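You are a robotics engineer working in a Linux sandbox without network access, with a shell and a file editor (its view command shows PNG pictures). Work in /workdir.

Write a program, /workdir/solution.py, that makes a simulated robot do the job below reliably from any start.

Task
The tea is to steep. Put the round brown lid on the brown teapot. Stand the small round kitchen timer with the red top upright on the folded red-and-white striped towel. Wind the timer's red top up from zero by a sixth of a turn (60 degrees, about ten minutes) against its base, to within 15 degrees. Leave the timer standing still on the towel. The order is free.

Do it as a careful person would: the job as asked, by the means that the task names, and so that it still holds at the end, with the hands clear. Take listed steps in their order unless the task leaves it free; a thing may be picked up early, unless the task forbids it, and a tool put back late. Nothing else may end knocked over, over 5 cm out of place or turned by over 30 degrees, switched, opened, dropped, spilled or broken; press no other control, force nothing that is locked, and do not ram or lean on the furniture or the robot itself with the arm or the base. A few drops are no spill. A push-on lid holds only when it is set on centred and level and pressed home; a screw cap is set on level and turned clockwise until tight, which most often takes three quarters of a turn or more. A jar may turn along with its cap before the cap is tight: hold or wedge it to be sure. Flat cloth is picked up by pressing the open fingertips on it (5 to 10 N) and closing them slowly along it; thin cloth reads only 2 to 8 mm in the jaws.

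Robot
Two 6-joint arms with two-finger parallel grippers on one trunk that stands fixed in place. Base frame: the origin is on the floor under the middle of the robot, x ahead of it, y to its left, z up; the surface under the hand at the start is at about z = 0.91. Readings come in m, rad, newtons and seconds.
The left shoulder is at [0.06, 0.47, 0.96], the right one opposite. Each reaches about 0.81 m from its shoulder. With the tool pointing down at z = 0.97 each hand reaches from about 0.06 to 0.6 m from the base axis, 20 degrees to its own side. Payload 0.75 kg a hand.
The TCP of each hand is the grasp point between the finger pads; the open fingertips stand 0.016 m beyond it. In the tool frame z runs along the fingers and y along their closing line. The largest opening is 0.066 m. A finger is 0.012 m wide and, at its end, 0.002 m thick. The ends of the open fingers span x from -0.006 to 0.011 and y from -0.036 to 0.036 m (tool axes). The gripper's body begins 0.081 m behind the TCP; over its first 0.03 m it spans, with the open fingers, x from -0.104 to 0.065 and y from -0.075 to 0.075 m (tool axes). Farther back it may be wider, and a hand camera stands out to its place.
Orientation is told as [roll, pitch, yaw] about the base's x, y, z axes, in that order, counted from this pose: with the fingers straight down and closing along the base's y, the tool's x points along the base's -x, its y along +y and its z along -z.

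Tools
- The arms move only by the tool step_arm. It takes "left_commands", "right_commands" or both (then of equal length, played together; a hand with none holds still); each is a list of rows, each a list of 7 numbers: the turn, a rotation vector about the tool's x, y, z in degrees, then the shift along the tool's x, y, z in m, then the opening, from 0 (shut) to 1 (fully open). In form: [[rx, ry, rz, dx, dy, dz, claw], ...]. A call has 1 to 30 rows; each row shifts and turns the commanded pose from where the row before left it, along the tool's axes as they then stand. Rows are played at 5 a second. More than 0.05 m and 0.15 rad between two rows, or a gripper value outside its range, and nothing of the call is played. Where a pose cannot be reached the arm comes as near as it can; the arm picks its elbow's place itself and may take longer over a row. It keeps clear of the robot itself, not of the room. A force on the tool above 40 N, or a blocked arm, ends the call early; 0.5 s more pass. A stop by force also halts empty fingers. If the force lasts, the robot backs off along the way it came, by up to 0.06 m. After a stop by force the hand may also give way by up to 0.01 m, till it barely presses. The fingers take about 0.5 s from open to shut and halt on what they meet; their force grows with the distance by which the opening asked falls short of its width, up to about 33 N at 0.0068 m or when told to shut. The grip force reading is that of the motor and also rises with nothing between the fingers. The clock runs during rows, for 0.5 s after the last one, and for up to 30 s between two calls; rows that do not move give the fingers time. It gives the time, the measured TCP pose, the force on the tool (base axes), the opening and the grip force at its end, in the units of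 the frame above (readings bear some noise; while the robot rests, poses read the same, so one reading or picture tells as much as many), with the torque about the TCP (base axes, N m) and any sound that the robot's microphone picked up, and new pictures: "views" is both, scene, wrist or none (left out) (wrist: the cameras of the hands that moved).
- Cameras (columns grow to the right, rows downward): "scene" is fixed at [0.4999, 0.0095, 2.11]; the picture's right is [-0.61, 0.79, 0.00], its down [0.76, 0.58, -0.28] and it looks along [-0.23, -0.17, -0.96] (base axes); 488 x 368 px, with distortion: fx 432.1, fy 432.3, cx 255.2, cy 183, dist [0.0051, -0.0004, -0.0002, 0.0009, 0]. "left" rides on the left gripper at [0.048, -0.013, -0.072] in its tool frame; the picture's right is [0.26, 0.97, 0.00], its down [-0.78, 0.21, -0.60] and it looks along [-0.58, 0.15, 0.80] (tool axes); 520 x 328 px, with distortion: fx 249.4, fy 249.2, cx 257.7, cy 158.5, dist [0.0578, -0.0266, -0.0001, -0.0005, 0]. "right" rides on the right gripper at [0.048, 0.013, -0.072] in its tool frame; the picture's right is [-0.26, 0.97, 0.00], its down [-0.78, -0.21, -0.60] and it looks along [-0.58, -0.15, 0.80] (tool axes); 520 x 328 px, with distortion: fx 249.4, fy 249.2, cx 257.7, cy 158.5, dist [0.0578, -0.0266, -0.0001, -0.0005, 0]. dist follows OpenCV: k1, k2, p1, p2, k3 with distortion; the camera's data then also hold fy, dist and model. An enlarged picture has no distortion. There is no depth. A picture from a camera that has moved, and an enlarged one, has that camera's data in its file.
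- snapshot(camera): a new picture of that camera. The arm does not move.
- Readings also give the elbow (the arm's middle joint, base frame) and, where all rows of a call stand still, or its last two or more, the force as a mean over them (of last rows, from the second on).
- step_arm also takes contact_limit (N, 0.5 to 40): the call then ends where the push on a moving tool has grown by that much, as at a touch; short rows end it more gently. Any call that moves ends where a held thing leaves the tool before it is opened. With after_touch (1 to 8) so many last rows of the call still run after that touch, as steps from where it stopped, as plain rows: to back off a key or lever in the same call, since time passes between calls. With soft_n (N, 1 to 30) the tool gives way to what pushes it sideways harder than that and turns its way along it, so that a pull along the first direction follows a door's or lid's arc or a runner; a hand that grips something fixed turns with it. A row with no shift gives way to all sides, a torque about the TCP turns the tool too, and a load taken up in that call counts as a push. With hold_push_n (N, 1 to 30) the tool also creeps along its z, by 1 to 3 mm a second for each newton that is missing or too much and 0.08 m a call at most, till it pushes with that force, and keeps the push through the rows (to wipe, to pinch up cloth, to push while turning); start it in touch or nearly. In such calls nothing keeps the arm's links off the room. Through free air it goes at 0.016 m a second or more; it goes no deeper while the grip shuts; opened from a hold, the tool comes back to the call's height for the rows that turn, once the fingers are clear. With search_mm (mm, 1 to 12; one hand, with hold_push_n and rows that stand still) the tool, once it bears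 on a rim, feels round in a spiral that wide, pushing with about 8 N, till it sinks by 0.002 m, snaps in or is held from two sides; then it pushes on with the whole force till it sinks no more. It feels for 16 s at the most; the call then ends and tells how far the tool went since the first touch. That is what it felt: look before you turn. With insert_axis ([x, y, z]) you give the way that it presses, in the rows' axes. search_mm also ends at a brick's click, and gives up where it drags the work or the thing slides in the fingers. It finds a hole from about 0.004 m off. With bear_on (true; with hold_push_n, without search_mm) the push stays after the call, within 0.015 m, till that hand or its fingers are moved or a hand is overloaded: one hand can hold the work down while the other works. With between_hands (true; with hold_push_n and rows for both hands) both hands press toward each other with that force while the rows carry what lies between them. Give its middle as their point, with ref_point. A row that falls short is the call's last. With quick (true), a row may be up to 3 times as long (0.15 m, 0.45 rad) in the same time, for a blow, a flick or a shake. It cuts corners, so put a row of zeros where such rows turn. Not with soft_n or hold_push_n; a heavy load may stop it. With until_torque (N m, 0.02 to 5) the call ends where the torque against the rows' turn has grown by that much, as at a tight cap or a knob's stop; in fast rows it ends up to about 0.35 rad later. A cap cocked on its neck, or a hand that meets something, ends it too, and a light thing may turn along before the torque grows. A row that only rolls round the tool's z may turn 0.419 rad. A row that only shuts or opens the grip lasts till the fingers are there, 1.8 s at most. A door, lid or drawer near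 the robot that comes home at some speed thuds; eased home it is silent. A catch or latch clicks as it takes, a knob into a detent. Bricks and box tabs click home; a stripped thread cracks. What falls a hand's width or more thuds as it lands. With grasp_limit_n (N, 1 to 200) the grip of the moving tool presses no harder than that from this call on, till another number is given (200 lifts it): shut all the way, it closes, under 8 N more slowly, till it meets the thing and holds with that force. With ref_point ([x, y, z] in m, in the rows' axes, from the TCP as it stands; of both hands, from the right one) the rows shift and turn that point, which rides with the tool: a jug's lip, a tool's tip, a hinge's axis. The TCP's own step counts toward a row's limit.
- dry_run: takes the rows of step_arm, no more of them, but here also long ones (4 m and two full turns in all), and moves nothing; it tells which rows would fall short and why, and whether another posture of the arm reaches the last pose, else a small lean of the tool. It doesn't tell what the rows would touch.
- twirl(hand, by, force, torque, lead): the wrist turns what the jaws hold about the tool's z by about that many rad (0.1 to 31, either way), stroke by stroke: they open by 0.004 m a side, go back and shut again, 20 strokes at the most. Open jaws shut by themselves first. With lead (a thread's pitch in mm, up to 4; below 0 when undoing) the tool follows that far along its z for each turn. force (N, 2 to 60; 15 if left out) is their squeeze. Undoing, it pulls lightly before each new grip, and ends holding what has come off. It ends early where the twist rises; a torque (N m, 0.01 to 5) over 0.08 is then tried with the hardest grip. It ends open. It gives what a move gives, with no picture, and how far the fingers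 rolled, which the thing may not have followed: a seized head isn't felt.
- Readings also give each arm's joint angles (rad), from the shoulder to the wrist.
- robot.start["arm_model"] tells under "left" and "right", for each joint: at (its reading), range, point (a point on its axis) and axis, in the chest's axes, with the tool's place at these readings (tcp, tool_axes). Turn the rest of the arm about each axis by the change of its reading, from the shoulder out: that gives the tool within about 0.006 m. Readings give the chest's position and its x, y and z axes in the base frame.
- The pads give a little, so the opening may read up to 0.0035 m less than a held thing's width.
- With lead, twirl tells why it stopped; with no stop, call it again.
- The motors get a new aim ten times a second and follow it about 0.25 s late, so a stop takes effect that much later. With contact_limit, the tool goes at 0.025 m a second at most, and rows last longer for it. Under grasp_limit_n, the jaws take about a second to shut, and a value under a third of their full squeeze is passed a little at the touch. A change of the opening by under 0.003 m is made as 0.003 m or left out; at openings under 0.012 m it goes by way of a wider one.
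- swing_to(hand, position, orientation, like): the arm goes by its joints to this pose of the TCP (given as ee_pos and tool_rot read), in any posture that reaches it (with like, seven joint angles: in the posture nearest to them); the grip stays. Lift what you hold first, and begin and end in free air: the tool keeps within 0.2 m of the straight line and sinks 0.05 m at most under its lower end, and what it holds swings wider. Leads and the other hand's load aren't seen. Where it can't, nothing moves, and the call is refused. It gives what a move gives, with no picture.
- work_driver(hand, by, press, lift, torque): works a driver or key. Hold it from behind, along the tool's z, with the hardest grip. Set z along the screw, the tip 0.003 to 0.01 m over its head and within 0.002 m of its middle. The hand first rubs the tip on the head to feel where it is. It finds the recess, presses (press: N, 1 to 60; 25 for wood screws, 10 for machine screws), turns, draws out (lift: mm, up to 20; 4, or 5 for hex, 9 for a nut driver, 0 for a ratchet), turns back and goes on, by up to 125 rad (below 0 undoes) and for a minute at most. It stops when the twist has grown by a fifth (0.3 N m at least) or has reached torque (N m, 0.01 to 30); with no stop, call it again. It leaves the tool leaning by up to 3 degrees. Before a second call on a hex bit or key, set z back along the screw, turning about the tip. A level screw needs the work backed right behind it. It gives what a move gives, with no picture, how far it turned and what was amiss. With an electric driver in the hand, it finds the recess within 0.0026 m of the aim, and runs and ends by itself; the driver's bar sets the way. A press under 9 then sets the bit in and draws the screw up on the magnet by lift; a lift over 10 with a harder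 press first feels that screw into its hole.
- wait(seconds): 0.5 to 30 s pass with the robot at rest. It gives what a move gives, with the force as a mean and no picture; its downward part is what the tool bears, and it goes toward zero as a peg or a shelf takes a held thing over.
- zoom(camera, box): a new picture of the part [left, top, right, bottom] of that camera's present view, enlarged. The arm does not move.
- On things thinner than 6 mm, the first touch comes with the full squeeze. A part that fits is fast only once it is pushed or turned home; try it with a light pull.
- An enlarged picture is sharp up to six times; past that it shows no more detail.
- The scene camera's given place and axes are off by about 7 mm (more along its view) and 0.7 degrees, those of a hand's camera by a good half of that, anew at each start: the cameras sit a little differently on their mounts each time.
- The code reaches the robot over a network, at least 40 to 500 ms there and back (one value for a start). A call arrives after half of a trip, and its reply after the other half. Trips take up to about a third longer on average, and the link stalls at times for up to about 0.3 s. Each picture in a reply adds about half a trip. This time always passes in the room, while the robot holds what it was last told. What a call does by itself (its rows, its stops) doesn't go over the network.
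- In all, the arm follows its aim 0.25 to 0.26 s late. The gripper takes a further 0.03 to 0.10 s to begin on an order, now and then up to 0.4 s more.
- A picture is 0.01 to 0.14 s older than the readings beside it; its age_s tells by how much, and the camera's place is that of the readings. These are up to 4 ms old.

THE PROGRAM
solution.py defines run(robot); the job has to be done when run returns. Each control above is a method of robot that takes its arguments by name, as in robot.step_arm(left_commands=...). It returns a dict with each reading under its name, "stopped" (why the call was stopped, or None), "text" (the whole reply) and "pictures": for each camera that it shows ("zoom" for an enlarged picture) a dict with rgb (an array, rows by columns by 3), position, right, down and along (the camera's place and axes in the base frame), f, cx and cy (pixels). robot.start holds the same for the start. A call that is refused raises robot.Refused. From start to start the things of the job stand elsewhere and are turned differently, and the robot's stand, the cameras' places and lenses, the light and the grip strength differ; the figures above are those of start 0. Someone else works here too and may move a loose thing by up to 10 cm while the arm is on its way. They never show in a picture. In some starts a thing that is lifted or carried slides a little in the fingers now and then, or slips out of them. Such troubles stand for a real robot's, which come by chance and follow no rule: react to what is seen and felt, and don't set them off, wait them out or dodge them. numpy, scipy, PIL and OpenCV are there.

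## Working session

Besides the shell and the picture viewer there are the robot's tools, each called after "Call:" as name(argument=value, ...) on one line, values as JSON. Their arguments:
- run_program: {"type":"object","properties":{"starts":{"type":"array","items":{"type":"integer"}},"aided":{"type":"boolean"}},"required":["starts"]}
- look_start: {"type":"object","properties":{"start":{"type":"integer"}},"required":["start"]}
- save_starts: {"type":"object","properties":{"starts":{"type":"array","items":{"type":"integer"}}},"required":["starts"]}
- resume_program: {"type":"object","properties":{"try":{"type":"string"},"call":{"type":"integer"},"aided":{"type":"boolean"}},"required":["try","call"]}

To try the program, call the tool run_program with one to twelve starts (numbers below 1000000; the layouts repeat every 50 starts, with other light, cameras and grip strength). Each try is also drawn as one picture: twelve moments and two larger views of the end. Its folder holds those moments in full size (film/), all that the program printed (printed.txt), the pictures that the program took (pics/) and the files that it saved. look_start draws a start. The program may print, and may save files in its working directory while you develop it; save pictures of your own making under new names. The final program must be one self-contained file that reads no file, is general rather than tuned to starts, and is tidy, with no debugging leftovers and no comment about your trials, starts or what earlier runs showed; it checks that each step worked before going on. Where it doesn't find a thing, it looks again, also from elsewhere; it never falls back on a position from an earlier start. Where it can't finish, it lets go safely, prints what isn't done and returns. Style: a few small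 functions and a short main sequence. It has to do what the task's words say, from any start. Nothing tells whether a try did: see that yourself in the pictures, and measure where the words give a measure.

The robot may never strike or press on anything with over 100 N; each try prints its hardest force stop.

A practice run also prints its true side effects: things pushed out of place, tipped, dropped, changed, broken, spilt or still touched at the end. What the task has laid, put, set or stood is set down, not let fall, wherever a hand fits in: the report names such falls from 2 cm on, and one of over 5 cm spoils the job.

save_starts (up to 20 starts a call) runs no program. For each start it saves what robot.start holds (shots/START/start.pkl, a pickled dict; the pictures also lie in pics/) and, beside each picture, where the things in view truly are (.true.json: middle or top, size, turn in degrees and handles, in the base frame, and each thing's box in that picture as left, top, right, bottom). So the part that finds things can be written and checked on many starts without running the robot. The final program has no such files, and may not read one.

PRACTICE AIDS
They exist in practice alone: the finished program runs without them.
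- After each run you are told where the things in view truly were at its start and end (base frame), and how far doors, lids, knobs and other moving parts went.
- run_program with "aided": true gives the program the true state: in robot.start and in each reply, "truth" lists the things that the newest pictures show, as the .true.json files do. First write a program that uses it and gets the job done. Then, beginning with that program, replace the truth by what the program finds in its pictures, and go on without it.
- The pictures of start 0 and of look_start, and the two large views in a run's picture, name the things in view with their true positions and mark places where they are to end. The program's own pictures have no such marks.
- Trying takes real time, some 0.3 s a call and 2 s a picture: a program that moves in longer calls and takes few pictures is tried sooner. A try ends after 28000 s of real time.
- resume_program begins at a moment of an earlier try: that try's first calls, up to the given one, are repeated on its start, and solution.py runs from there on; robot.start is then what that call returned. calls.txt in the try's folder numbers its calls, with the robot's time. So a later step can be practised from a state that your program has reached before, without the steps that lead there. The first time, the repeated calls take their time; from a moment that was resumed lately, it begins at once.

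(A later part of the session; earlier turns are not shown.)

View /workdir/pics/t.png

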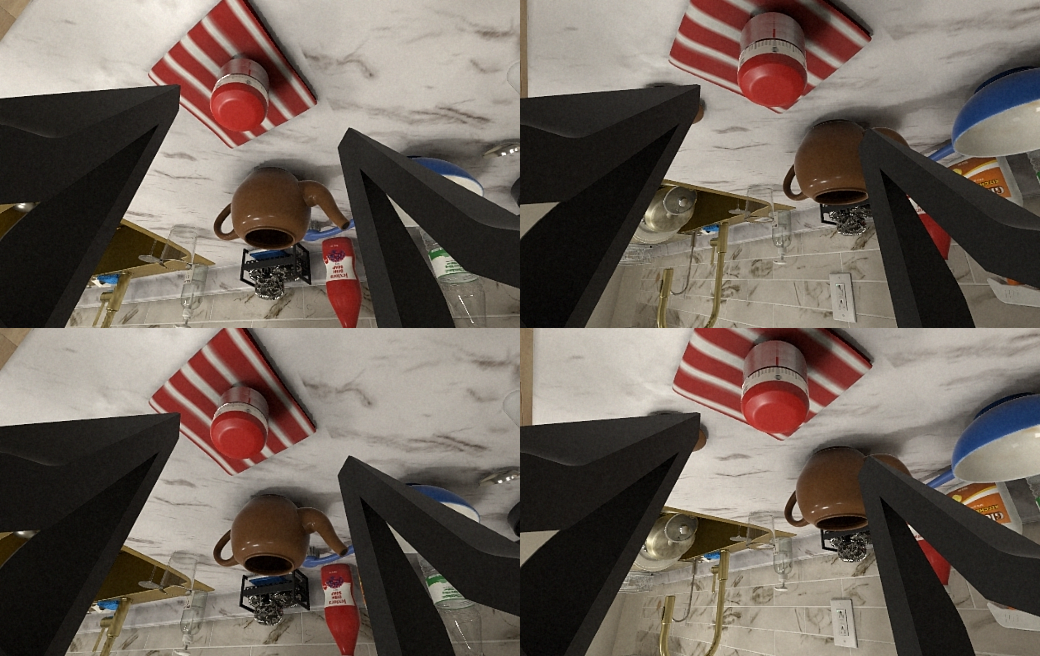

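```bash
cd /workdir && ls dev && cat dev/mk.sh && wc -l dev/main.py && sed -n 1,380p dev/main.py
```

```text
chk.py
core.py
fing.py
fing2.py
fitarm.py
fric.py
fric2.py
fric3.py
gt.py
lib0.py
log.py
m1.png
m2.png
main.py
mk.sh
mont.py
old
ontowel.py
p1_vision.py
p2_hand.py
p9_log.py
prof.py
prof2.py
ring_t.py
scenes.pkl
show.sh
slip.py
summ.py
t_all.py
t_col.py
t_disc.py
t_fk.py
t_held.py
t_held2.py
t_moved.py
t_moved2.py
t_moved3.py
t_ontowel.py
t_reach.py
t_scale.py
t_scene.py
t_towel.py
v1.py
x1.py
x2.py
x3.py
x4.py
x5.py
x6.py
x7.py
zooms.pkl
#!/bin/bash
cd /workdir; cat dev/main.py "$@" dev/log.py > solution.py
717 dev/main.py
"""Put the lid on the teapot, wind the timer by a sixth of a turn and stand it on the towel."""
from collections import namedtuple
from contextlib import suppress
from functools import partial
from itertools import product

import cv2
import numpy as np
from numpy.linalg import inv, norm
from scipy.ndimage import binary_closing, find_objects, label, map_coordinates, maximum_filter1d
from scipy.optimize import least_squares
from scipy.spatial.transform import Rotation

COUNTER, TOWEL_TOP, LID_SEAT = 0.91, 0.927, 1.019
UP, LEVEL = np.array([0.0, 0.0, 1.0]), np.array([1.0, 1.0, 0.0])
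RUN_DOWN = 2 * np.pi / 3600  # rad a second
WIND = np.radians(65)  # a little over a sixth of a turn, as the timer runs while it is carried
SLACK = np.radians(2.5)  # what the wrist and the pads lose of a turn

# A round thing, in metres from its foot: the colour, radius and height of the disc that it shows
# from above, its clearest edge with that edge's rings of (radius, height), the height and width
# at which it is gripped, the level at which it is carried, and how near its goal's height it must sit.
Shape = namedtuple("Shape", "name colour radius height edge rings grip width level slack")
TIMER = Shape("timer", "red", 0.031, 0.053, "red",
              [(0.0305, 0.049), (0.029, 0.055), (0.0278, 0.057), (0.0195, 0.061)],
              0.047, 0.061, TOWEL_TOP + 0.028, 0.009)
LID = Shape("lid", "brown", 0.043, 0.008, "brown",
            [(0.0364, 0.0), (0.043, 0.008), (0.041, 0.0103), (0.029, 0.0163), (0.011, 0.0195)],
            0.035, 0.019, LID_SEAT + 0.042, 0.004)
POT = Shape("teapot", "brown", 0.07, 0.06, "hole", [(0.0384, 0.1155)], 0.1155, None, None, None)

# The back, tip and front edges of one open finger, and other points, in the tool's frame.
FINGER = np.array([[(14.6, 48.0, -15.0), (8.3, 35.4, 15.7)],
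                   [(8.3, 33.0, 15.7), (-1.45, 33.0, 15.7)],
                   [(-1.45, 33.0, 15.7), (-12.2, 35.9, -15.0)]]) / 1000
WRIST, PADS = np.array([0, 0, -0.2]), np.array([0.003, 0, 0.007])
NEAR, MIDWAY, FAR = np.array([(-0.015, 0, 0.06), (-0.03, 0, 0.11), (-0.07, 0, 0.17)])


class Failed(Exception):
    """A step did not work."""


# ---------------------------------------------------------------- geometry

def frame(turn=(0, 0, 0), shift=(0, 0, 0)):
    """The 4 x 4 pose with this rotation vector and origin."""
    pose = np.eye(4)
    pose[:3, :3], pose[:3, 3] = cv2.Rodrigues(np.array(turn, float))[0], shift
    return pose


def twist(pose):
    """A pose's rotation vector and origin."""
    return np.r_[Rotation.from_matrix(pose[:3, :3]).as_rotvec(), pose[:3, 3]]


def apply(pose, points):
    return points @ pose[:3, :3].T + pose[:3, 3]


def at_height(point, z):
    return np.r_[point[:2], z]


def ground_under(foot):
    return min(COUNTER, TOWEL_TOP, LID_SEAT, key=lambda z: abs(z - foot[2]))


def ring(radius, z, angles):
    return np.c_[radius * np.cos(angles), radius * np.sin(angles), np.full(len(angles), z)]


def tamed(errors):
    """Errors, in units of their spread, shrunk so that stray ones count for little."""
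    return np.sign(errors) * np.sqrt(np.log1p(np.square(errors)))


# ---------------------------------------------------------------- seeing

def is_colour(colour, rgb):
    """Which pixels are red, brown, pale or dark."""
    r, g, b = np.moveaxis(rgb, -1, 0)
    if colour == "pale":
        return np.minimum(r, np.minimum(g, b)) > 115
    if colour == "dark":
        return np.maximum(r, np.maximum(g, b)) < 75
    low, high = {"red": (-0.2, 0.22), "brown": (0.3, 0.6)}[colour]
    return (r - b > 0.25 * r + 3) & (g - b > low * (r - b)) & (g - b < high * (r - b))


class View:
    """A white-balanced picture with its camera."""

    def __init__(self, picture, pose=None):
        rgb = cv2.GaussianBlur(picture["rgb"].astype(np.float32), (0, 0), 0.7)
        pale = rgb.min(2)
        self.rgb = rgb * 200 / np.median(rgb[pale >= np.percentile(pale, 70)], 0)
        axes = Rotation.from_matrix(np.transpose([picture[name] for name in ("right", "down", "along")]))
        self.pose = frame(axes.as_rotvec(), picture["position"]) if pose is None else pose
        self.focal = np.array([picture["f"], picture.get("fy", picture["f"])])
        self.middle = np.array([picture["cx"], picture["cy"]])
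        self.lens = picture.get("dist", (0, 0))[:2]

    def pixels(self, points, pose=np.eye(4)):
        """Where points of a thing at this pose show."""
        local = apply(inv(self.pose) @ pose, points)
        flat = local[..., :2] / np.maximum(local[..., 2:], 1e-3)
        square = np.minimum(np.sum(flat ** 2, -1, keepdims=True), 2.0)
        return flat * (1 + self.lens[0] * square + self.lens[1] * square ** 2) * self.focal + self.middle

    def colours(self, pixels):
        """The colours at these pixels; black outside the picture."""
        at = [pixels[..., 1], pixels[..., 0]]
        return np.stack([map_coordinates(self.rgb[..., c], at, order=1) for c in range(3)], -1)

    def edges(self, kind, pixels, normals, reach):
        """The best edge of this kind along each outward normal, and whether there is one."""
        steps = np.arange(-reach - 2, reach + 2.1, 0.5)
        rgb = self.colours(pixels[:, None] + steps[:, None] * normals[:, None])
        inside, outside = rgb[:, :-8], rgb[:, 8:]
        if kind == "hole":
            channel, fits = 0, is_colour("brown", outside) & (inside[..., 0] < 0.7 * outside[..., 0])
        else:
            channel, fits = 2, is_colour(kind, inside) & ~is_colour(kind, outside)
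        rise = rgb[:, 5:-3, channel] - rgb[:, 3:-5, channel]
        fits &= (inside.max(-1) > 0) & (rise > 5)
        row, best = np.arange(len(pixels)), np.argmax((rise * fits)[:, 1:-1], 1) + 1
        before, peak, after = (rise[row, best + k] for k in (-1, 0, 1))
        fine = np.clip(0.5 * (before - after) / np.minimum(before - 2 * peak + after, -1e-6), -1, 1)
        return pixels + (steps[best + 4] + 0.5 * fine)[:, None] * normals, fits[row, best]


def round_outline(shape, view, pose):
    """The kind of a round thing's edge, points on its outline and their normals in the picture."""
    angles = np.linspace(0, 2 * np.pi, 240, endpoint=False)
    points = np.vstack([ring(radius, z, angles) for radius, z in shape.rings])
    normals = ring(1, 0, angles[::3])[:, :2]
    return shape.edge, points[np.argmax(view.pixels(points, pose) @ normals.T, 0)], normals


def finger_outline(view, pose):
    """The same for the two open fingers."""
    edges = np.vstack([FINGER, FINGER[:, ::-1] * [1, -1, 1]])
    along = np.diff(view.pixels(edges, pose), axis=1)[:, 0]
    normals = along[:, ::-1] * [-1, 1] / norm(along, axis=1, keepdims=True)
    return "dark", np.vstack(np.linspace(edges[:, 0], edges[:, 1], 12)[1:-1]), np.tile(normals, (10, 1))


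def fit(view, outline, pose, turn, shift, reach=16):
    """Move a pose, known to within turn and shift, till the outline lies on the picture's edges.

    Gives the share of the outline that was found, and the pose."""
    change, spread = np.zeros(6), np.repeat([turn, shift], 3)

    def moved(change):
        return pose @ frame(change[:3], change[3:])

    def miss(change):
        return found * np.sum((view.pixels(points, moved(change)) - edges) * normals, 1)

    for span in (reach, reach / 2, 4, 3, 2):
        kind, points, normals = outline(view, moved(change))
        edges, found = view.edges(kind, view.pixels(points, moved(change)), normals, span)
        change = least_squares(lambda change: np.r_[tamed(miss(change) / (span / 4)), change / spread],
                               change, x_scale=spread, max_nfev=8).x
    return np.mean(found & (np.abs(miss(change)) < 1)), moved(change)


def from_above(view, z, cell):
    """The counter's reachable part as a grid of points at this height, and the colour seen at each."""
    x, y = np.meshgrid(np.arange(0.15, 0.87, cell), np.arange(-0.62, 0.62, cell), indexing="ij")
    points = np.stack([x, y, np.full_like(x, z)], -1)
    return points, view.colours(view.pixels(points))


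def discs(view, shape, ground, cell=0.003):
    """The likeliest places for a round thing's foot: discs of its colour and size, whose middles may glare.

    On the towel's stripes only a full rim counts, elsewhere one with none of its colour around it."""
    points, rgb = from_above(view, ground + shape.height, cell)
    own = is_colour(shape.colour, rgb)
    size = int(1.5 * shape.radius / cell)
    radius = np.hypot(*np.mgrid[-size:size + 1, -size:size + 1]) * cell / shape.radius
    rim, around = (radius > 0.63) & (radius < 1), (radius > 1.1) & (radius < 1.45)
    score = cv2.filter2D(own - 1.0 * (~own & ~is_colour("dark", rgb)), -1, rim / rim.sum())
    score -= 0.68 if ground == TOWEL_TOP else cv2.filter2D(1.5 * own, -1, around / around.sum())
    for _ in range(3):
        best = np.unravel_index(np.argmax(score), score.shape)
        if score[best] > 0.15:
            yield at_height(points[best], ground)
        score[norm(points - points[best], axis=-1) < 1.5 * shape.radius] = -1


def find_round(shape, view):
    """The foot of a round thing in a view from afar, or None."""
    fits = [fit(view, partial(round_outline, shape), frame(shift=foot), 0.005, 0.01, reach=8)
            for foot in discs(view, shape, COUNTER)]
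    share, pose = max(fits, key=lambda found: found[0], default=(0, None))
    return at_height(pose[:3, 3], COUNTER) if share > 0.6 else None


def find_towel(view, cell=0.003):
    """The middle of the towel's top, where the red stripes are densest. Or None."""
    points, rgb = from_above(view, TOWEL_TOP, cell)
    red = cv2.GaussianBlur(1.0 * is_colour("red", rgb), (0, 0), 0.05 / cell, borderType=cv2.BORDER_CONSTANT)
    return points[np.unravel_index(np.argmax(red), red.shape)] if red.max() > 0.38 else None


def find_timer(view):
    """The timer's foot on the counter or else on the towel. Or None."""
    foot, towel = find_round(TIMER, view), find_towel(view)
    if foot is not None or towel is None:
        return foot
    return next((spot for spot in discs(view, TIMER, TOWEL_TOP) if norm(spot - towel) < 0.12), None)


def has_moved(colour, spot, before, after, load, cell=0.003):
    """Whether the thing at a spot has moved: its colour shows where all was pale, away from the hand's load."""
    def kinds(rgb):
        return 1 * is_colour(colour, rgb) - is_colour("pale", rgb)

    (points, old), (_, new) = (from_above(view, spot[2], cell) for view in (before, after))
    watched = (norm(points - spot, axis=-1) < 0.17) & \
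        (norm(after.pixels(points) - after.pixels(load), axis=-1) > 0.065 * after.focal[0])
    return np.sum(kinds(new[watched]) - kinds(old[watched]) == 2) * cell ** 2 > 0.0008


def is_on_towel(view):
    """Whether the timer shows its whole top well within the towel."""
    towel = find_towel(view)
    return towel is not None and any(norm(foot - towel) < 0.045 for foot in discs(view, TIMER, TOWEL_TOP))


def is_covered(view, pot):
    """Whether the teapot shows brown where its dark mouth was."""
    angles = np.linspace(0, 2 * np.pi, 60)
    top, side = (view.colours(view.pixels(pot + ring(radius, z, angles))) for radius, z in ((0.022, 0.12), (0.056, 0.1)))
    return is_colour("brown", top).mean() > 0.7 and np.median(top[:, 0]) > 0.75 * np.median(side[:, 0])


def unrolled(view, pose, low, high, angles):
    """The colours round the timer's side between two heights, a column for each angle."""
    return view.colours(view.pixels(np.array([ring(0.0306, z, angles) for z in np.linspace(low, high, 12)]), pose))


def read_scale(view, pose):
    """The direction of the timer's red mark and the angle that its scale shows there; None where unseen."""
    x, y, _ = apply(inv(pose), view.pose[:3, 3])
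    angles = np.arctan2(y, x) + np.radians(np.arange(-60, 60.1, 0.5))
    base = unrolled(view, pose, 0.026, 0.031, angles).mean(0)
    red = cv2.GaussianBlur((base[:, 0] - base[:, 1]) / (base[:, 0] + 20), (0, 0), 1.5).ravel()
    if red.max() < 0.18:
        return None, None
    mark = angles[np.argmax(red)]
    band = unrolled(view, pose, 0.0425, 0.0465, angles)[..., 1]
    ink = band.min(0) < 0.72 * maximum_filter1d(band.mean(0), 41)
    for (number,) in find_objects(label(binary_closing(ink, np.ones(9)))[0]):
        past, width = mark - np.mean(angles[number]), np.degrees(np.ptp(angles[number]))
        if abs(past) < np.radians(32) and 3 < width < 22 and 8 < number.start < number.stop < len(angles) - 8:
            return mark, past + (np.pi / 3 if width > 9.5 else 0)  # the wide "10" or the narrow "0"
    return mark, None


# ---------------------------------------------------------------- a hand

class Hand:
    """One arm with its gripper and camera. It learns its joints' offsets from the things it sees.

    A place for it is (x, y, z, lean, roll, yaw): the tool leans from straight down away from the
    shoulder, rolls about its own axis and yaws about the upright."""

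    JOINTS = [0, 1, 3, 4, 5, 6]
    LIFTING = np.array([0, 1, 1, 0, 0, 0])
    # How far each joint trails its aim when it turns back (or up), and when it turns forth (or down),
    # and what the arm's weight adds to that for each metre of reach.
    LAGS = np.array([(-4, -6, -18, -3, -6, -3), (4, 10, 3, 3, 6, 3)]) / 1000
    SAGS = np.array([(0, -80, 0, 0, 0, 0), (0, -30, 0, 0, 0, 0)]) / 1000

    def __init__(self, robot, side):
        self.robot, self.side = robot, side
        model, chest = robot.start["arm_model"][side], np.array(robot.start["chest position"])
        self.zero, self.axes, pivots = (np.array(model[key])[self.JOINTS] for key in ("at", "axis", "point"))
        self.pivots, self.shoulder = pivots + chest, pivots[1] + chest
        self.tool = frame(Rotation.from_matrix(np.transpose(model["tool_axes"])).as_rotvec(), model["tcp"] + chest)
        self.offsets, self.sightings, self.visit, self.opening = np.zeros(6), [], 0, 1.0
        self.read(robot.start)
        self.mount = inv(self.pose) @ View(robot.start["pictures"][side]).pose
        self.place = None

    def read(self, reply):
        self.reply = reply
        self.joints = np.array(reply[self.side + "_joint angles"])[self.JOINTS]
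        self.gap = reply[self.side + "_finger_gap"]

    def forward(self, joints):
        """The tool's pose at these joint angles."""
        pose = np.eye(4)
        for angle, axis, pivot in zip(joints - self.zero, self.axes, self.pivots):
            link = frame(angle * axis)
            link[:3, 3] = pivot - link[:3, :3] @ pivot
            pose = pose @ link
        return pose @ self.tool

    @property
    def pose(self):
        """Where the tool truly is."""
        return self.forward(self.joints + self.offsets)

    @property
    def holding(self):
        return self.opening == 0 and self.gap > 0.008

    def away(self, point):
        """How far a point lies from the shoulder, seen from above."""
        return norm((point - self.shoulder) * LEVEL)

    def pose_at(self, place):
        x, y, _ = place[:3] - self.shoulder
        lean, roll, yaw = place[3:]
        return frame((np.arctan2(y, x) + yaw) * UP, place[:3]) @ frame((0, np.pi - lean, 0)) @ frame(roll * UP)

    def place_for(self, point, at, least_lean, roll=0.0, yaw=0.0):
        """The place that has a point at `at` in the tool's frame, leaning as far as it must to reach.

        The arm is stretched to its full length only where the tool leans far already."""
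        for lean in np.arange(least_lean, 1.3, 0.005):
            place = np.r_[point, lean, roll, yaw]
            for _ in range(4):
                place[:3] = point - self.pose_at(place)[:3, :3] @ at
            if norm(apply(self.pose_at(place), WRIST) - self.shoulder) < np.interp(lean, (0.8, 1.05), (0.574, 0.592)):
                return place
        raise Failed("out of reach")

    def solve(self, place, joints):
        """True joint angles near these for a place; unless it yaws, with the forearm unrolled."""
        goal, free = inv(self.pose_at(place)), np.array([1, 1, 1, place[5] != 0, 1, 1])
        joints = joints * free

        def miss(joints):
            return twist(goal @ self.forward(joints)) * [0.2, 0.2, 0.2, 1, 1, 1]

        for _ in range(4):
            now = miss(joints)
            slope = np.transpose([miss(joints + nudge) - now for nudge in 1e-4 * np.diag(free)]) / 1e-4
            joints = joints - np.linalg.solve(slope.T @ slope + 2e-5 * np.eye(6), slope.T @ now)
        return joints

    def play(self, aims, **options):
        """Send the arm's aim through these poses. Gives whether it got to the last one.

        In a stretched arm the joints' friction alone can read as a force that stops it."""
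        rows = []
        for aim in aims:
            step = twist(inv(self.aim) @ aim)
            count = int(max(norm(step[:3]) / 0.145, norm(step[3:]) / 0.048)) + 1
            for left in range(count, 0, -1):
                step = twist(inv(self.aim) @ aim) / left
                self.aim = self.aim @ frame(step[:3], step[3:])
                rows.append([*np.degrees(step[:3]).tolist(), *step[3:].tolist(), self.opening])
        for first in range(0, len(rows), 30):
            self.read(self.robot.step_arm(**{self.side + "_commands": rows[first:first + 30]}, **options))
            if self.reply["stopped"]:
                self.aim = self.forward(self.joints)
                if "force" in self.reply["stopped"] and norm(apply(self.pose, WRIST) - self.shoulder) > 0.54:
                    return False
                raise Failed(self.reply["stopped"])
        return True

    def aims(self, path, lags):
        """The aims that lead the joints through these true angles: each lies beyond them by its lag."""
        forth = np.diff([self.joints + self.offsets, *path], axis=0) >= 0
        return path - self.offsets + np.where(forth, lags[1], lags[0])

    def go(self, point, at, lean, roll=0.0, yaw=0.0, speed=0.15, lags=None):
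        """Move in a straight line till a point lies at `at` in the tool's frame."""
        place, path = self.place_for(point, at, lean, roll, yaw), [self.joints + self.offsets]
        change = place - self.place
        count = int(max(norm(change[:3]) * 5 / speed, norm(change[3:]) / 0.13)) + 1
        places, done = np.linspace(self.place, place, count + 1), 0
```

```bash
cd /workdir && sed -n 380,800p dev/main.py; cat dev/log.py; cat dev/show.sh
```

```text
        places, done = np.linspace(self.place, place, count + 1), 0
        for between in places[1:]:
            path.append(self.solve(between, path[-1]))
        self.lags = self.LAGS + self.SAGS * self.away(apply(self.pose_at(place), WRIST)) if lags is None else lags
        for _ in range(6):
            try:
                if self.play(map(self.forward, self.aims(np.array(path[done + 1:]), self.lags))):
                    break
            finally:
                done = np.argmin(norm(path[:-1] - self.joints - self.offsets, axis=1))
                self.place = places[done]
        else:
            raise Failed("the arm is held back")
        self.place = place

    def sink(self, point, at, lean):
        """The same slowly downward. The stiff shoulder and elbow never turn back: the lean gives instead."""
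        start, self.place[3] = self.joints + self.offsets, lean
        facing, now = inv(self.pose_at(self.place)), apply(self.pose, at)
        point = at_height(point, min(point[2], now[2]))

        def miss(change):
            pose = self.forward(start + change)
            return np.r_[(apply(pose, at) - point) * [1, 1, 0.4], 0.02 * twist(facing @ pose)[:3], 0.003 * change]

        change = least_squares(miss, np.full(6, 0.01), bounds=(self.LIFTING - 1, 1), x_scale=0.01, gtol=1e-12).x
        aims = self.aims(np.linspace(start, start + change, int(norm(now - point) / 0.008) + 2)[1:], self.lags)
        if self.play(map(self.forward, aims)):
            self.lags = np.where([change < 0, change >= 0], aims[-1] - self.joints, self.lags)
        self.place[:3] = self.pose[:3, 3]

    def lower(self, point, at, lean):
        """Sink till the point is at its spot in the tool's frame."""
        for _ in range(6):
            self.sink(point, at, lean)
            miss = apply(self.pose, at) - point
            if norm(miss[:2]) < 0.0018 and miss[2] < 0.002:
                return
            if norm(self.aim[:3, 3] - self.forward(self.joints)[:3, 3]) > 0.025:
                break
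        if norm(miss[:2]) > 0.004 or miss[2] > 0.004:
            raise Failed("something is in the hand's way")

    def park(self):
        """Draw back, clear of everything, and swing out of the scene camera's way."""
        home = np.r_[self.shoulder + [0.19, 0.06 * self.shoulder[1], 0.2], 0, 0, 0]
        if self.place is not None and np.allclose(self.place, home):
            return
        if self.place is not None:
            self.go(at_height(self.place, max(self.place[2], 1.11)), 0.04 * UP, *self.place[3:])
        self.place, self.aim, self.visit = None, self.pose_at(home), self.visit + 1
        angles = Rotation.from_matrix(self.aim[:3, :3] @ np.diag([-1, 1, -1])).as_euler("xyz")
        self.read(self.robot.swing_to(hand=self.side, position=home[:3].tolist(), orientation=angles.tolist(),
                                      like=self.robot.start[self.side + "_joint angles"]))
        if self.reply["stopped"]:
            raise Failed(self.reply["stopped"])
        self.place = home

    def grip(self, shape):
        """Shut the fingers on a thing."""
        self.opening, self.visit = 0.0, self.visit + 1
        self.play([self.aim] * 3)
        if abs(self.gap - shape.width) > 0.003:
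            raise Failed(f"the {shape.name} is not in the fingers")

    def release(self):
        """Open the fingers and draw them back."""
        self.opening = 1.0
        self.play([self.aim] * 3)
        self.go(self.place[:3] + 0.03 * UP, 0.04 * UP, *self.place[3:], speed=0.06)

    def let_go(self):
        """Lower whatever is still in the fingers till it is borne, and release it."""
        while self.holding and self.pose[2, 3] > COUNTER + 0.06:
            start = self.pose[:3, 3]
            self.sink(start - 0.012 * UP, np.zeros(3), self.place[3])
            if start[2] - self.pose[2, 3] < 0.003:
                break
        if self.opening == 0:
            self.release()

    def view(self):
        """A picture from the hand's camera, placed where that truly is."""
        self.play([self.aim], views="wrist")
        view = View(self.reply["pictures"][self.side], self.pose @ self.mount)
        if not self.sightings:  # the open fingers in it tell how the camera sits on the hand
            share, tool = fit(view, finger_outline, self.pose, 0.004, 0.004, reach=28)
            if share > 0.7:
                self.mount = inv(tool) @ view.pose
                view.pose = self.pose @ self.mount
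        return view

    def zoom(self, point):
        """An enlarged picture of what lies round a point."""
        self.play([self.aim])
        view = View(self.robot.start["pictures"][self.side], self.pose @ self.mount)
        half = np.array([73, 46])
        middle = np.clip(view.pixels(point), half, view.rgb.shape[1::-1] - half).astype(int)
        reply = self.robot.zoom(camera=self.side, box=np.r_[middle - half, middle + half].tolist())
        return View(reply["pictures"]["zoom"], view.pose)

    def learn(self, shape, seen, ground):
        """Fit the joints' offsets so that all things seen stand upright on their ground and stay put.

        Gives the foot of the thing just seen."""
        in_hand = inv(self.pose) @ seen @ frame(shift=shape.grip * UP)
        self.sightings.append(((shape.name, self.visit), self.joints, in_hand, ground + shape.grip))

        def misfit(offsets):
            errors, last = [], {}
            for name, joints, in_hand, z in self.sightings:
                pose = self.forward(joints + offsets) @ in_hand
                spot = pose[:2, 3]
                errors += [*pose[:2, 2] / 0.024, (pose[2, 3] - z) / 0.003, *(spot - last.get(name, spot)) / 0.004]
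                last[name] = spot
            return np.r_[2 * tamed(np.array(errors)), offsets / [0.02, 0.02, 0.02, 0.06, 0.06, 0.06]]

        self.offsets = least_squares(misfit, self.offsets, x_scale=0.01).x
        return (self.pose @ in_hand)[:3, 3] - shape.grip * UP


# ---------------------------------------------------------------- handling

def sight(hand, shape, foot, slack):
    """Look at a thing that should stand within `slack` of `foot`. Gives where its foot is."""
    view = hand.view()
    guesses = [guess for guess in (foot, *discs(view, shape, ground_under(foot))) if norm(guess - foot) < slack]
    fits = [fit(view, partial(round_outline, shape), frame(shift=guess), 0.05, 0.02) for guess in guesses]
    share, seen = max(fits, key=lambda found: found[0])
    if share < 0.4 or norm(seen[:3, 3] - foot) > slack:
        raise Failed(f"the {shape.name} is not where it was")
    return hand.learn(shape, seen, ground_under(foot))


def inspect(hand, shape, foot):
    """Measure a thing that was seen from afar, from two sides."""
    hand.go(foot + shape.height * UP, FAR, 0.1)
    foot = sight(hand, shape, foot, 0.1)
    hand.go(foot + shape.height * UP, MIDWAY, 0.5, roll=0.3)
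    return sight(hand, shape, foot, 0.03)


def pick(hand, shape, foot, lean, yaw):
    """Look once more from near by, come down and grip. Gives the thing's pose in the tool's frame."""
    hand.go(foot + shape.grip * UP, NEAR, lean, yaw=yaw)
    foot = sight(hand, shape, foot, 0.02)
    lean = hand.place_for(foot + (shape.grip + 0.005) * UP, PADS, lean, yaw=yaw)[3]
    hand.go(foot + (shape.grip + 0.04) * UP, PADS, lean, yaw=yaw)
    for height in (0.022, 0.01, 0):
        hand.lower(foot + (shape.grip + height) * UP, PADS, lean)
    hand.grip(shape)
    return inv(hand.pose) @ frame(shift=foot)


def upright_lean(held):
    """The tool's lean at which a held thing is upright."""
    return np.arctan2(-held[0, 2], -held[2, 2])


def bring(hand, shape, held, goal):
    """Lift a held thing and hold it over its goal. Gives its pose in the tool's frame, as it may have slid."""
    foot, lean = apply(hand.pose, held[:3, 3]), upright_lean(held)
    hand.go(at_height(foot, shape.level), held[:3, 3], lean, yaw=hand.place[5], speed=0.08)
    hand.go(at_height(goal, shape.level), held[:3, 3], lean + 0.05, speed=0.12)
    if shape.level > goal[2] + 0.05:
        hand.go(goal + 0.04 * UP, held[:3, 3], lean + 0.05)
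    look = partial(fit, hand.view(), partial(round_outline, shape), hand.pose @ held)
    firm, slid = look(0.003, 0.0003), look(0.08, 0.004)
    return inv(hand.pose) @ (slid if slid[0] > firm[0] + 0.15 else firm)[1]


def set_down(hand, shape, held, goal):
    """Lower a held thing upright onto its goal and feel that it is borne there."""
    foot, lean = held[:3, 3], upright_lean(held)
    for height in (0.024, 0.013):
        hand.lower(goal + height * UP, foot, lean + 1.5 * height)
    hand.sink(goal - 0.008 * UP, foot, lean)
    if abs(apply(hand.pose, foot)[2] - goal[2]) > shape.slack:
        raise Failed(f"the {shape.name} does not sit down there")


def read_dial(hand, foot):
    """Look round the timer for its mark and face it. Gives the angle that it shows, or None."""
    x, y, _ = hand.shoulder - foot
    sides = list(np.arctan2(y, x) + np.array([0, 1.7, 3.0, -1.7]))
    for _ in range(6):
        side = sides.pop(0)
        eye = foot + ring(0.13, 0.26, np.array([side]))[0]
        x, y, _ = hand.shoulder - eye
        roll = (np.arctan2(y, x) - side + np.pi) % (2 * np.pi) - np.pi
        hand.go(eye, hand.mount[:3, 3], 0.0, np.clip(roll, -2.85, 2.85))
        view = hand.zoom(foot + 0.035 * UP)
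        share, pose = fit(view, partial(round_outline, TIMER), frame(shift=foot), 0.01, 0.01, reach=40)
        mark, angle = read_scale(view, pose)
        if mark is not None and np.cos(mark - side) > 0.87:
            return angle
        if mark is not None:
            sides.insert(0, mark)
        if not sides:
            return None


def turn_dial(hand, foot, angle):
    """Turn the timer's top clockwise while pressing its base onto the counter. Gives where its foot is."""
    held = pick(hand, TIMER, foot, 0.2, angle / 2)
    foot, lags = apply(hand.pose, held[:3, 3]), hand.lags[[1, 1]] * hand.LIFTING
    press = 0.003 + 0.03 * hand.away(foot) ** 2  # the arm is the softer the farther it reaches
    for yaw in (angle / 2, -angle / 2):
        hand.go(foot - press * UP, held[:3, 3], upright_lean(held), yaw=yaw, speed=0.05, lags=lags)
    hand.release()
    return foot


# ---------------------------------------------------------------- the job

class Job:
    """The steps. Each finds its things anew, checks its result and may be tried again."""

    def __init__(self, robot):
        self.robot, self.hands = robot, [Hand(robot, side) for side in ("left", "right")]
        self.touched, self.rings_at = False, 0.0

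    def attempt(self, step, what):
        """Try a step till it works; else clear the hands and say that it is not done."""
        for _ in range(12):
            try:
                return step()
            except (Failed, self.robot.Refused) as trouble:
                why = trouble
        with suppress(Failed, self.robot.Refused):
            self.survey()
        print(f"Not done: {what} ({why}).")

    def overview(self):
        return View(self.robot.snapshot(camera="scene")["pictures"]["scene"])

    def survey(self):
        """The scene camera's view, with the hands emptied and out of its way."""
        for hand in self.hands:
            hand.let_go()
            hand.park()
        return self.overview()

    def locate(self, view, name, find):
        """Find a thing in this view or, failing that, with the hands' cameras."""
        spot = find(view)
        for x, y, hand in product((0.3, 0.5), (0.4, 0.1), self.hands):
            if spot is None:
                hand.go(np.array([x, np.copysign(y, hand.shoulder[1]), COUNTER]), 1.6 * FAR, 0.1)
                spot = find(hand.view())
                hand.park()
        if spot is None:
            raise Failed(f"the {name} is nowhere to be seen")
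        return spot

    def nearest(self, *points):
        return min(self.hands, key=lambda hand: max(map(hand.away, points)))

    def carry(self, hand, shape, foot, goal, goal_moved):
        """Take a thing to its goal; where that fails, put it back."""
        def check_goal():
            if goal_moved(self.overview(), apply(hand.pose, held[:3, 3]) + 0.03 * UP):
                raise Failed(f"the place for the {shape.name} has moved")

        lean = max(hand.place_for(end + (shape.grip + 0.005) * UP, PADS, 0.4)[3] for end in (foot, goal))
        if lean > 1.2:
            raise Failed("out of reach")
        yaw = np.copysign(0.9 * max(lean - 0.55, 0), -hand.shoulder[1])  # keeps the wrist bent
        hand.go(at_height(foot, hand.place[2]), PADS, 0.4, yaw=yaw)
        held = pick(hand, shape, foot, lean, yaw)
        check_goal()
        try:
            held = bring(hand, shape, held, goal)
            check_goal()
            set_down(hand, shape, held, goal)
            check_goal()
        except Failed:
            if hand.holding:
                set_down(hand, shape, bring(hand, shape, held, foot), foot)
            raise
        hand.release()

    def put_lid(self):
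        view = self.survey()
        lid, pot = (self.locate(view, shape.name, partial(find_round, shape)) for shape in (LID, POT))
        hand = self.nearest(lid, pot)
        lid = inspect(hand, LID, lid)
        hand.go(pot + POT.grip * UP, MIDWAY, 0.4)
        foot = sight(hand, POT, pot, 0.05)
        hand.go(foot + 0.15 * UP, NEAR, 0.55)
        seat = sight(hand, POT, foot, 0.02) + (LID_SEAT - COUNTER) * UP
        self.carry(hand, LID, lid, seat, partial(has_moved, "brown", pot + POT.height * UP, view))
        if not is_covered(self.survey(), pot):
            raise Failed("the teapot is still open")

    def dial(self):
        """What the timer should show by now."""
        return max(self.rings_at - max(hand.reply["time"] for hand in self.hands), 0) * RUN_DOWN

    def wind_timer(self):
        foot = self.locate(self.survey(), "timer", find_timer)
        hand = self.nearest(foot)
        foot = inspect(hand, TIMER, foot)
        for _ in range(4):
            shown = read_dial(hand, foot) if self.touched else None
            if shown is not None:
                self.rings_at = hand.reply["time"] + shown / RUN_DOWN
            missing = WIND - self.dial()
            if abs(missing) < np.radians(8):
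                return
            self.touched = True
            foot = turn_dial(hand, foot, missing + np.copysign(SLACK, missing))
            self.rings_at = hand.reply["time"] + WIND / RUN_DOWN
        raise Failed("its top does not stay at the angle")

    def stand_timer(self):
        view = self.survey()
        if is_on_towel(view):
            return
        if 0 < self.dial() < WIND - np.radians(11):  # it has run down during an earlier try
            self.wind_timer()
            view = self.survey()
        foot, towel = self.locate(view, "timer", find_timer), self.locate(view, "towel", find_towel)
        hand = self.nearest(foot, towel)
        hand.go(towel, 1.5 * FAR, 0.1)
        middle = find_towel(hand.view())
        if middle is None or norm(middle - towel) > 0.06:
            raise Failed("the towel is not where it was")
        self.carry(hand, TIMER, inspect(hand, TIMER, foot), middle, partial(has_moved, "red", towel, view))
        if not is_on_towel(self.survey()):
            raise Failed("the timer does not show on the towel")


def run(robot):
    job = Job(robot)
    job.attempt(job.put_lid, "the lid is not on the teapot")
    job.attempt(job.wind_timer, "the timer is not wound by a sixth of a turn")
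    job.attempt(job.stand_timer, "the timer does not stand on the towel")


# ---- development logging
import pickle, functools, time as _time
class Recorder:
    def __init__(s, robot): s.r=robot; s.start=robot.start; s.Refused=robot.Refused; s.log=[('start',{},robot.start)]; s.t=0; s.truth={}
    def __getattr__(s, n):
        f=getattr(s.r,n)
        def g(**k):
            o=f(**k); s.log.append((n,k,{a:b for a,b in o.items() if a!='text'})); s.t=o.get('time',s.t)
            for x in o.get('truth',[]): s.truth[x['name']]=x
            if o.get('stopped'): say('STOPPED',n,o['stopped'])
            for l in o.get('text','').split('\n'):
                if any(w in l.lower() for w in ('sound','heard','thud','click','short')): say('TEXT',l)
            return o
        return g
OUT=open('out.txt','w'); REC=None; EXTRA=[]
def say(*a):
    print(f'{len(REC.log)-1:3} {REC.t:5.1f}',*[np.round(x,4) if isinstance(x,(np.ndarray,float,np.floating)) else x for x in a],file=OUT,flush=True)
def tru(*names):
    out=[]
    for n in names:
        t=REC.truth.get(n)
        if t: out.append(f"{n}:{t['now']}" if n=='dial' else f"{n}:{t['centre']} yaw{t['yaw']} tilt{t['tilt']}")
    return ' '.join(out)
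NAMES={'timer':('kitchen timer','dial'),'lid':('teapot lid',),'teapot':('teapot',),'knob':('teapot lid',)}
def onpot():
    a,b=REC.truth.get('teapot lid'),REC.truth.get('teapot')
    if not a or not b: return ''
    c=np.array(b['centre']); u=(np.array(b['handles'][0])-c)*LEVEL; c=c+0.004*u/norm(u)
    d=np.array(a['centre'])-at_height(c,1.039); u=(c-[0.06,-0.47,0])*LEVEL; u/=norm(u)
    return f"lid-mouth {np.round(1000*np.r_[d@u,d@np.cross(UP,u),d[2]],1)} tilt {a['tilt']}" if norm(d[:2])<0.06 else ''
def peek(tag,*names):
    if 'truth' in REC.start: REC.snapshot(camera='scene'); say('   TRUE',tag,tru(*names),onpot() if 'teapot' in names else '')
def st(h,tag='',point=None,at=None,lean=None):
    m=twist(inv(h.pose_at(h.place))@h.pose); d=h.pose[:3,3]-h.place[:3] if point is None else apply(h.pose,at)-point
    u=(h.place[:3]-h.shoulder)*LEVEL; u/=norm(u); m[3:]=d@u,d@np.cross(UP,u),d[2]
    q=h.joints.copy()
    for _ in range(3): q=q+np.linalg.lstsq(np.transpose([twist(inv(h.forward(q))@h.forward(q+e)) for e in 1e-4*np.eye(6)])/1e-4,twist(inv(h.forward(q))@h.aim),rcond=1e-3)[0]
    f=lambda v,n:'['+' '.join(f'{x:.{n}f}' for x in v)+']'
    say(f"  {tag} {h.side[0]}",f(h.place,3),'miss',f(m[3:]*1000,1),f(np.degrees(m[:3]),1),'lag',f((q-h.joints)*1000,0),'q',f(h.joints,2),'F',f(h.reply[h.side+'_wrist_force'],0),'gap',h.gap)
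def _wrap(owner,name,after):
    f=getattr(owner,name) if isinstance(owner,type) else owner[name]
    @functools.wraps(f)
    def g(*a,**k):
        r=f(*a,**k); after(r,*a,**k); return r
    setattr(owner,name,g) if isinstance(owner,type) else owner.__setitem__(name,g)
_G=globals(); _fits=[]
_wrap(_G,'fit',lambda r,*a,**k:_fits.append(r))
def _learn(r,h,shape,seen,ground):
    share=[q for q,p in _fits if p is seen]; P=h.pose@h.sightings[-1][2]
    say('sight',h.side[0],shape.name,np.round(share,2),'raw',seen[:3,3],'->',r,np.degrees(P[:2,2]).round(1),'offs',np.degrees(h.offsets).round(1),tru(*NAMES[shape.name]))
_wrap(Hand,'learn',_learn)
_wrap(Hand,'go',lambda r,h,*a,**k:st(h,'go'))
_wrap(Hand,'sink',lambda r,h,p,at,lean:st(h,'sink',p,at))
_wrap(Hand,'view',lambda r,h:EXTRA.append(('view',len(REC.log)-1,r.pose,h.pose,h.side)))
_wrap(Hand,'grip',lambda r,h,s:st(h,'grip'))
_wrap(Hand,'zoom',lambda r,h,p:EXTRA.append(('zoom',len(REC.log)-1,r.pose,p)))
_wrap(_G,'read_scale',lambda r,v,p:(say('scale',[None if x is None else round(np.degrees(x),1) for x in r],'share',_fits[-1][0],tru('kitchen timer','dial')),EXTRA.append(('scale',len(REC.log)-1,v.pose,p))))
def _init(self,*a):
    Exception.__init__(self,*a); say('FAILED',*a)
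Failed.__init__=_init
def _moved(r,colour,spot,before,after,load):
    kinds=lambda rgb:1 * is_colour(colour, rgb) - is_colour("pale", rgb)
    (points, old), (_, new) = (from_above(view, spot[2], 0.003) for view in (before, after))
    watched = (norm(points - spot, axis=-1) < 0.17) & (norm(after.pixels(points) - after.pixels(load), axis=-1) > 0.065 * after.focal[0])
    say('has_moved',r,np.sum(kinds(new[watched]) - kinds(old[watched]) == 2)*0.09,tru('teapot') if colour=='brown' else tru('folded tea towel'),onpot() if colour=='brown' else '')
_wrap(_G,'has_moved',_moved)
def _cov(r,view,pot):
    angles = np.linspace(0, 2 * np.pi, 60)
    top, side = (view.colours(view.pixels(pot + ring(radius, z, angles))) for radius, z in ((0.022, 0.12), (0.056, 0.1)))
    say('covered',r,is_colour("brown", top).mean(),np.median(top[:, 0])/np.median(side[:, 0]),onpot())
_wrap(_G,'is_covered',_cov)
_wrap(Job,'locate',lambda r,j,v,name,f:say('located',name,r))
def _bring(r,h,shape,held,goal):
    say('held',shape.name,'share',_fits[-2][0],_fits[-1][0],'change',np.degrees(twist(inv(held)@r)[:3]).round(1),((r-held)[:3,3]*1000).round(1),'foot',(r[:3,3]*1000).round(1))
    EXTRA.append(('held',len(REC.log)-1,shape.name,held,r,h.pose,goal)); st(h,'hover',goal,r[:3,3])
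_wrap(_G,'bring',_bring)
def _lower(r,h,p,at,lean):
    if abs(p[2]-LID_SEAT-0.013)<0.004 and h.holding and 'truth' in REC.start:
        REC.snapshot(camera='scene'); u=(p-h.shoulder)*LEVEL; u/=norm(u); d=apply(h.pose,at)-p+0.013*UP
        say('ALIGN believed',np.round(1000*np.r_[d@u,d@np.cross(UP,u),d[2]],1),onpot(),'lean',lean)
_wrap(Hand,'lower',_lower)
_wrap(_G,'set_down',lambda r,h,shape,held,goal:say('SAT',shape.name,round(1000*(apply(h.pose,held[:3,3])[2]-goal[2]),1),'at',goal))
_wrap(_G,'find_towel',lambda r,v:say('towel',r,tru('folded tea towel')) if v.pose[2,3]<1.8 else None)
_wrap(_G,'is_on_towel',lambda r,v:say('on_towel',r,tru('kitchen timer','dial','folded tea towel')))
_run=run
def run(robot):
    global REC
    REC=Recorder(robot)
    try: _run(REC); say('END',tru('kitchen timer','dial','folded tea towel'),onpot())
    finally: pickle.dump((REC.log,EXTRA),open('log.pkl','wb'))
#!/bin/bash
# brief log of the runs with this prefix
for d in /workdir/runs/$1*; do echo "== $(basename $d)"; grep -vE "^ *[0-9]+ +[0-9.]+ +(go|sink|grip|hover) |located| sight " $d/out.txt | cut -c1-${2:-170}; done
```

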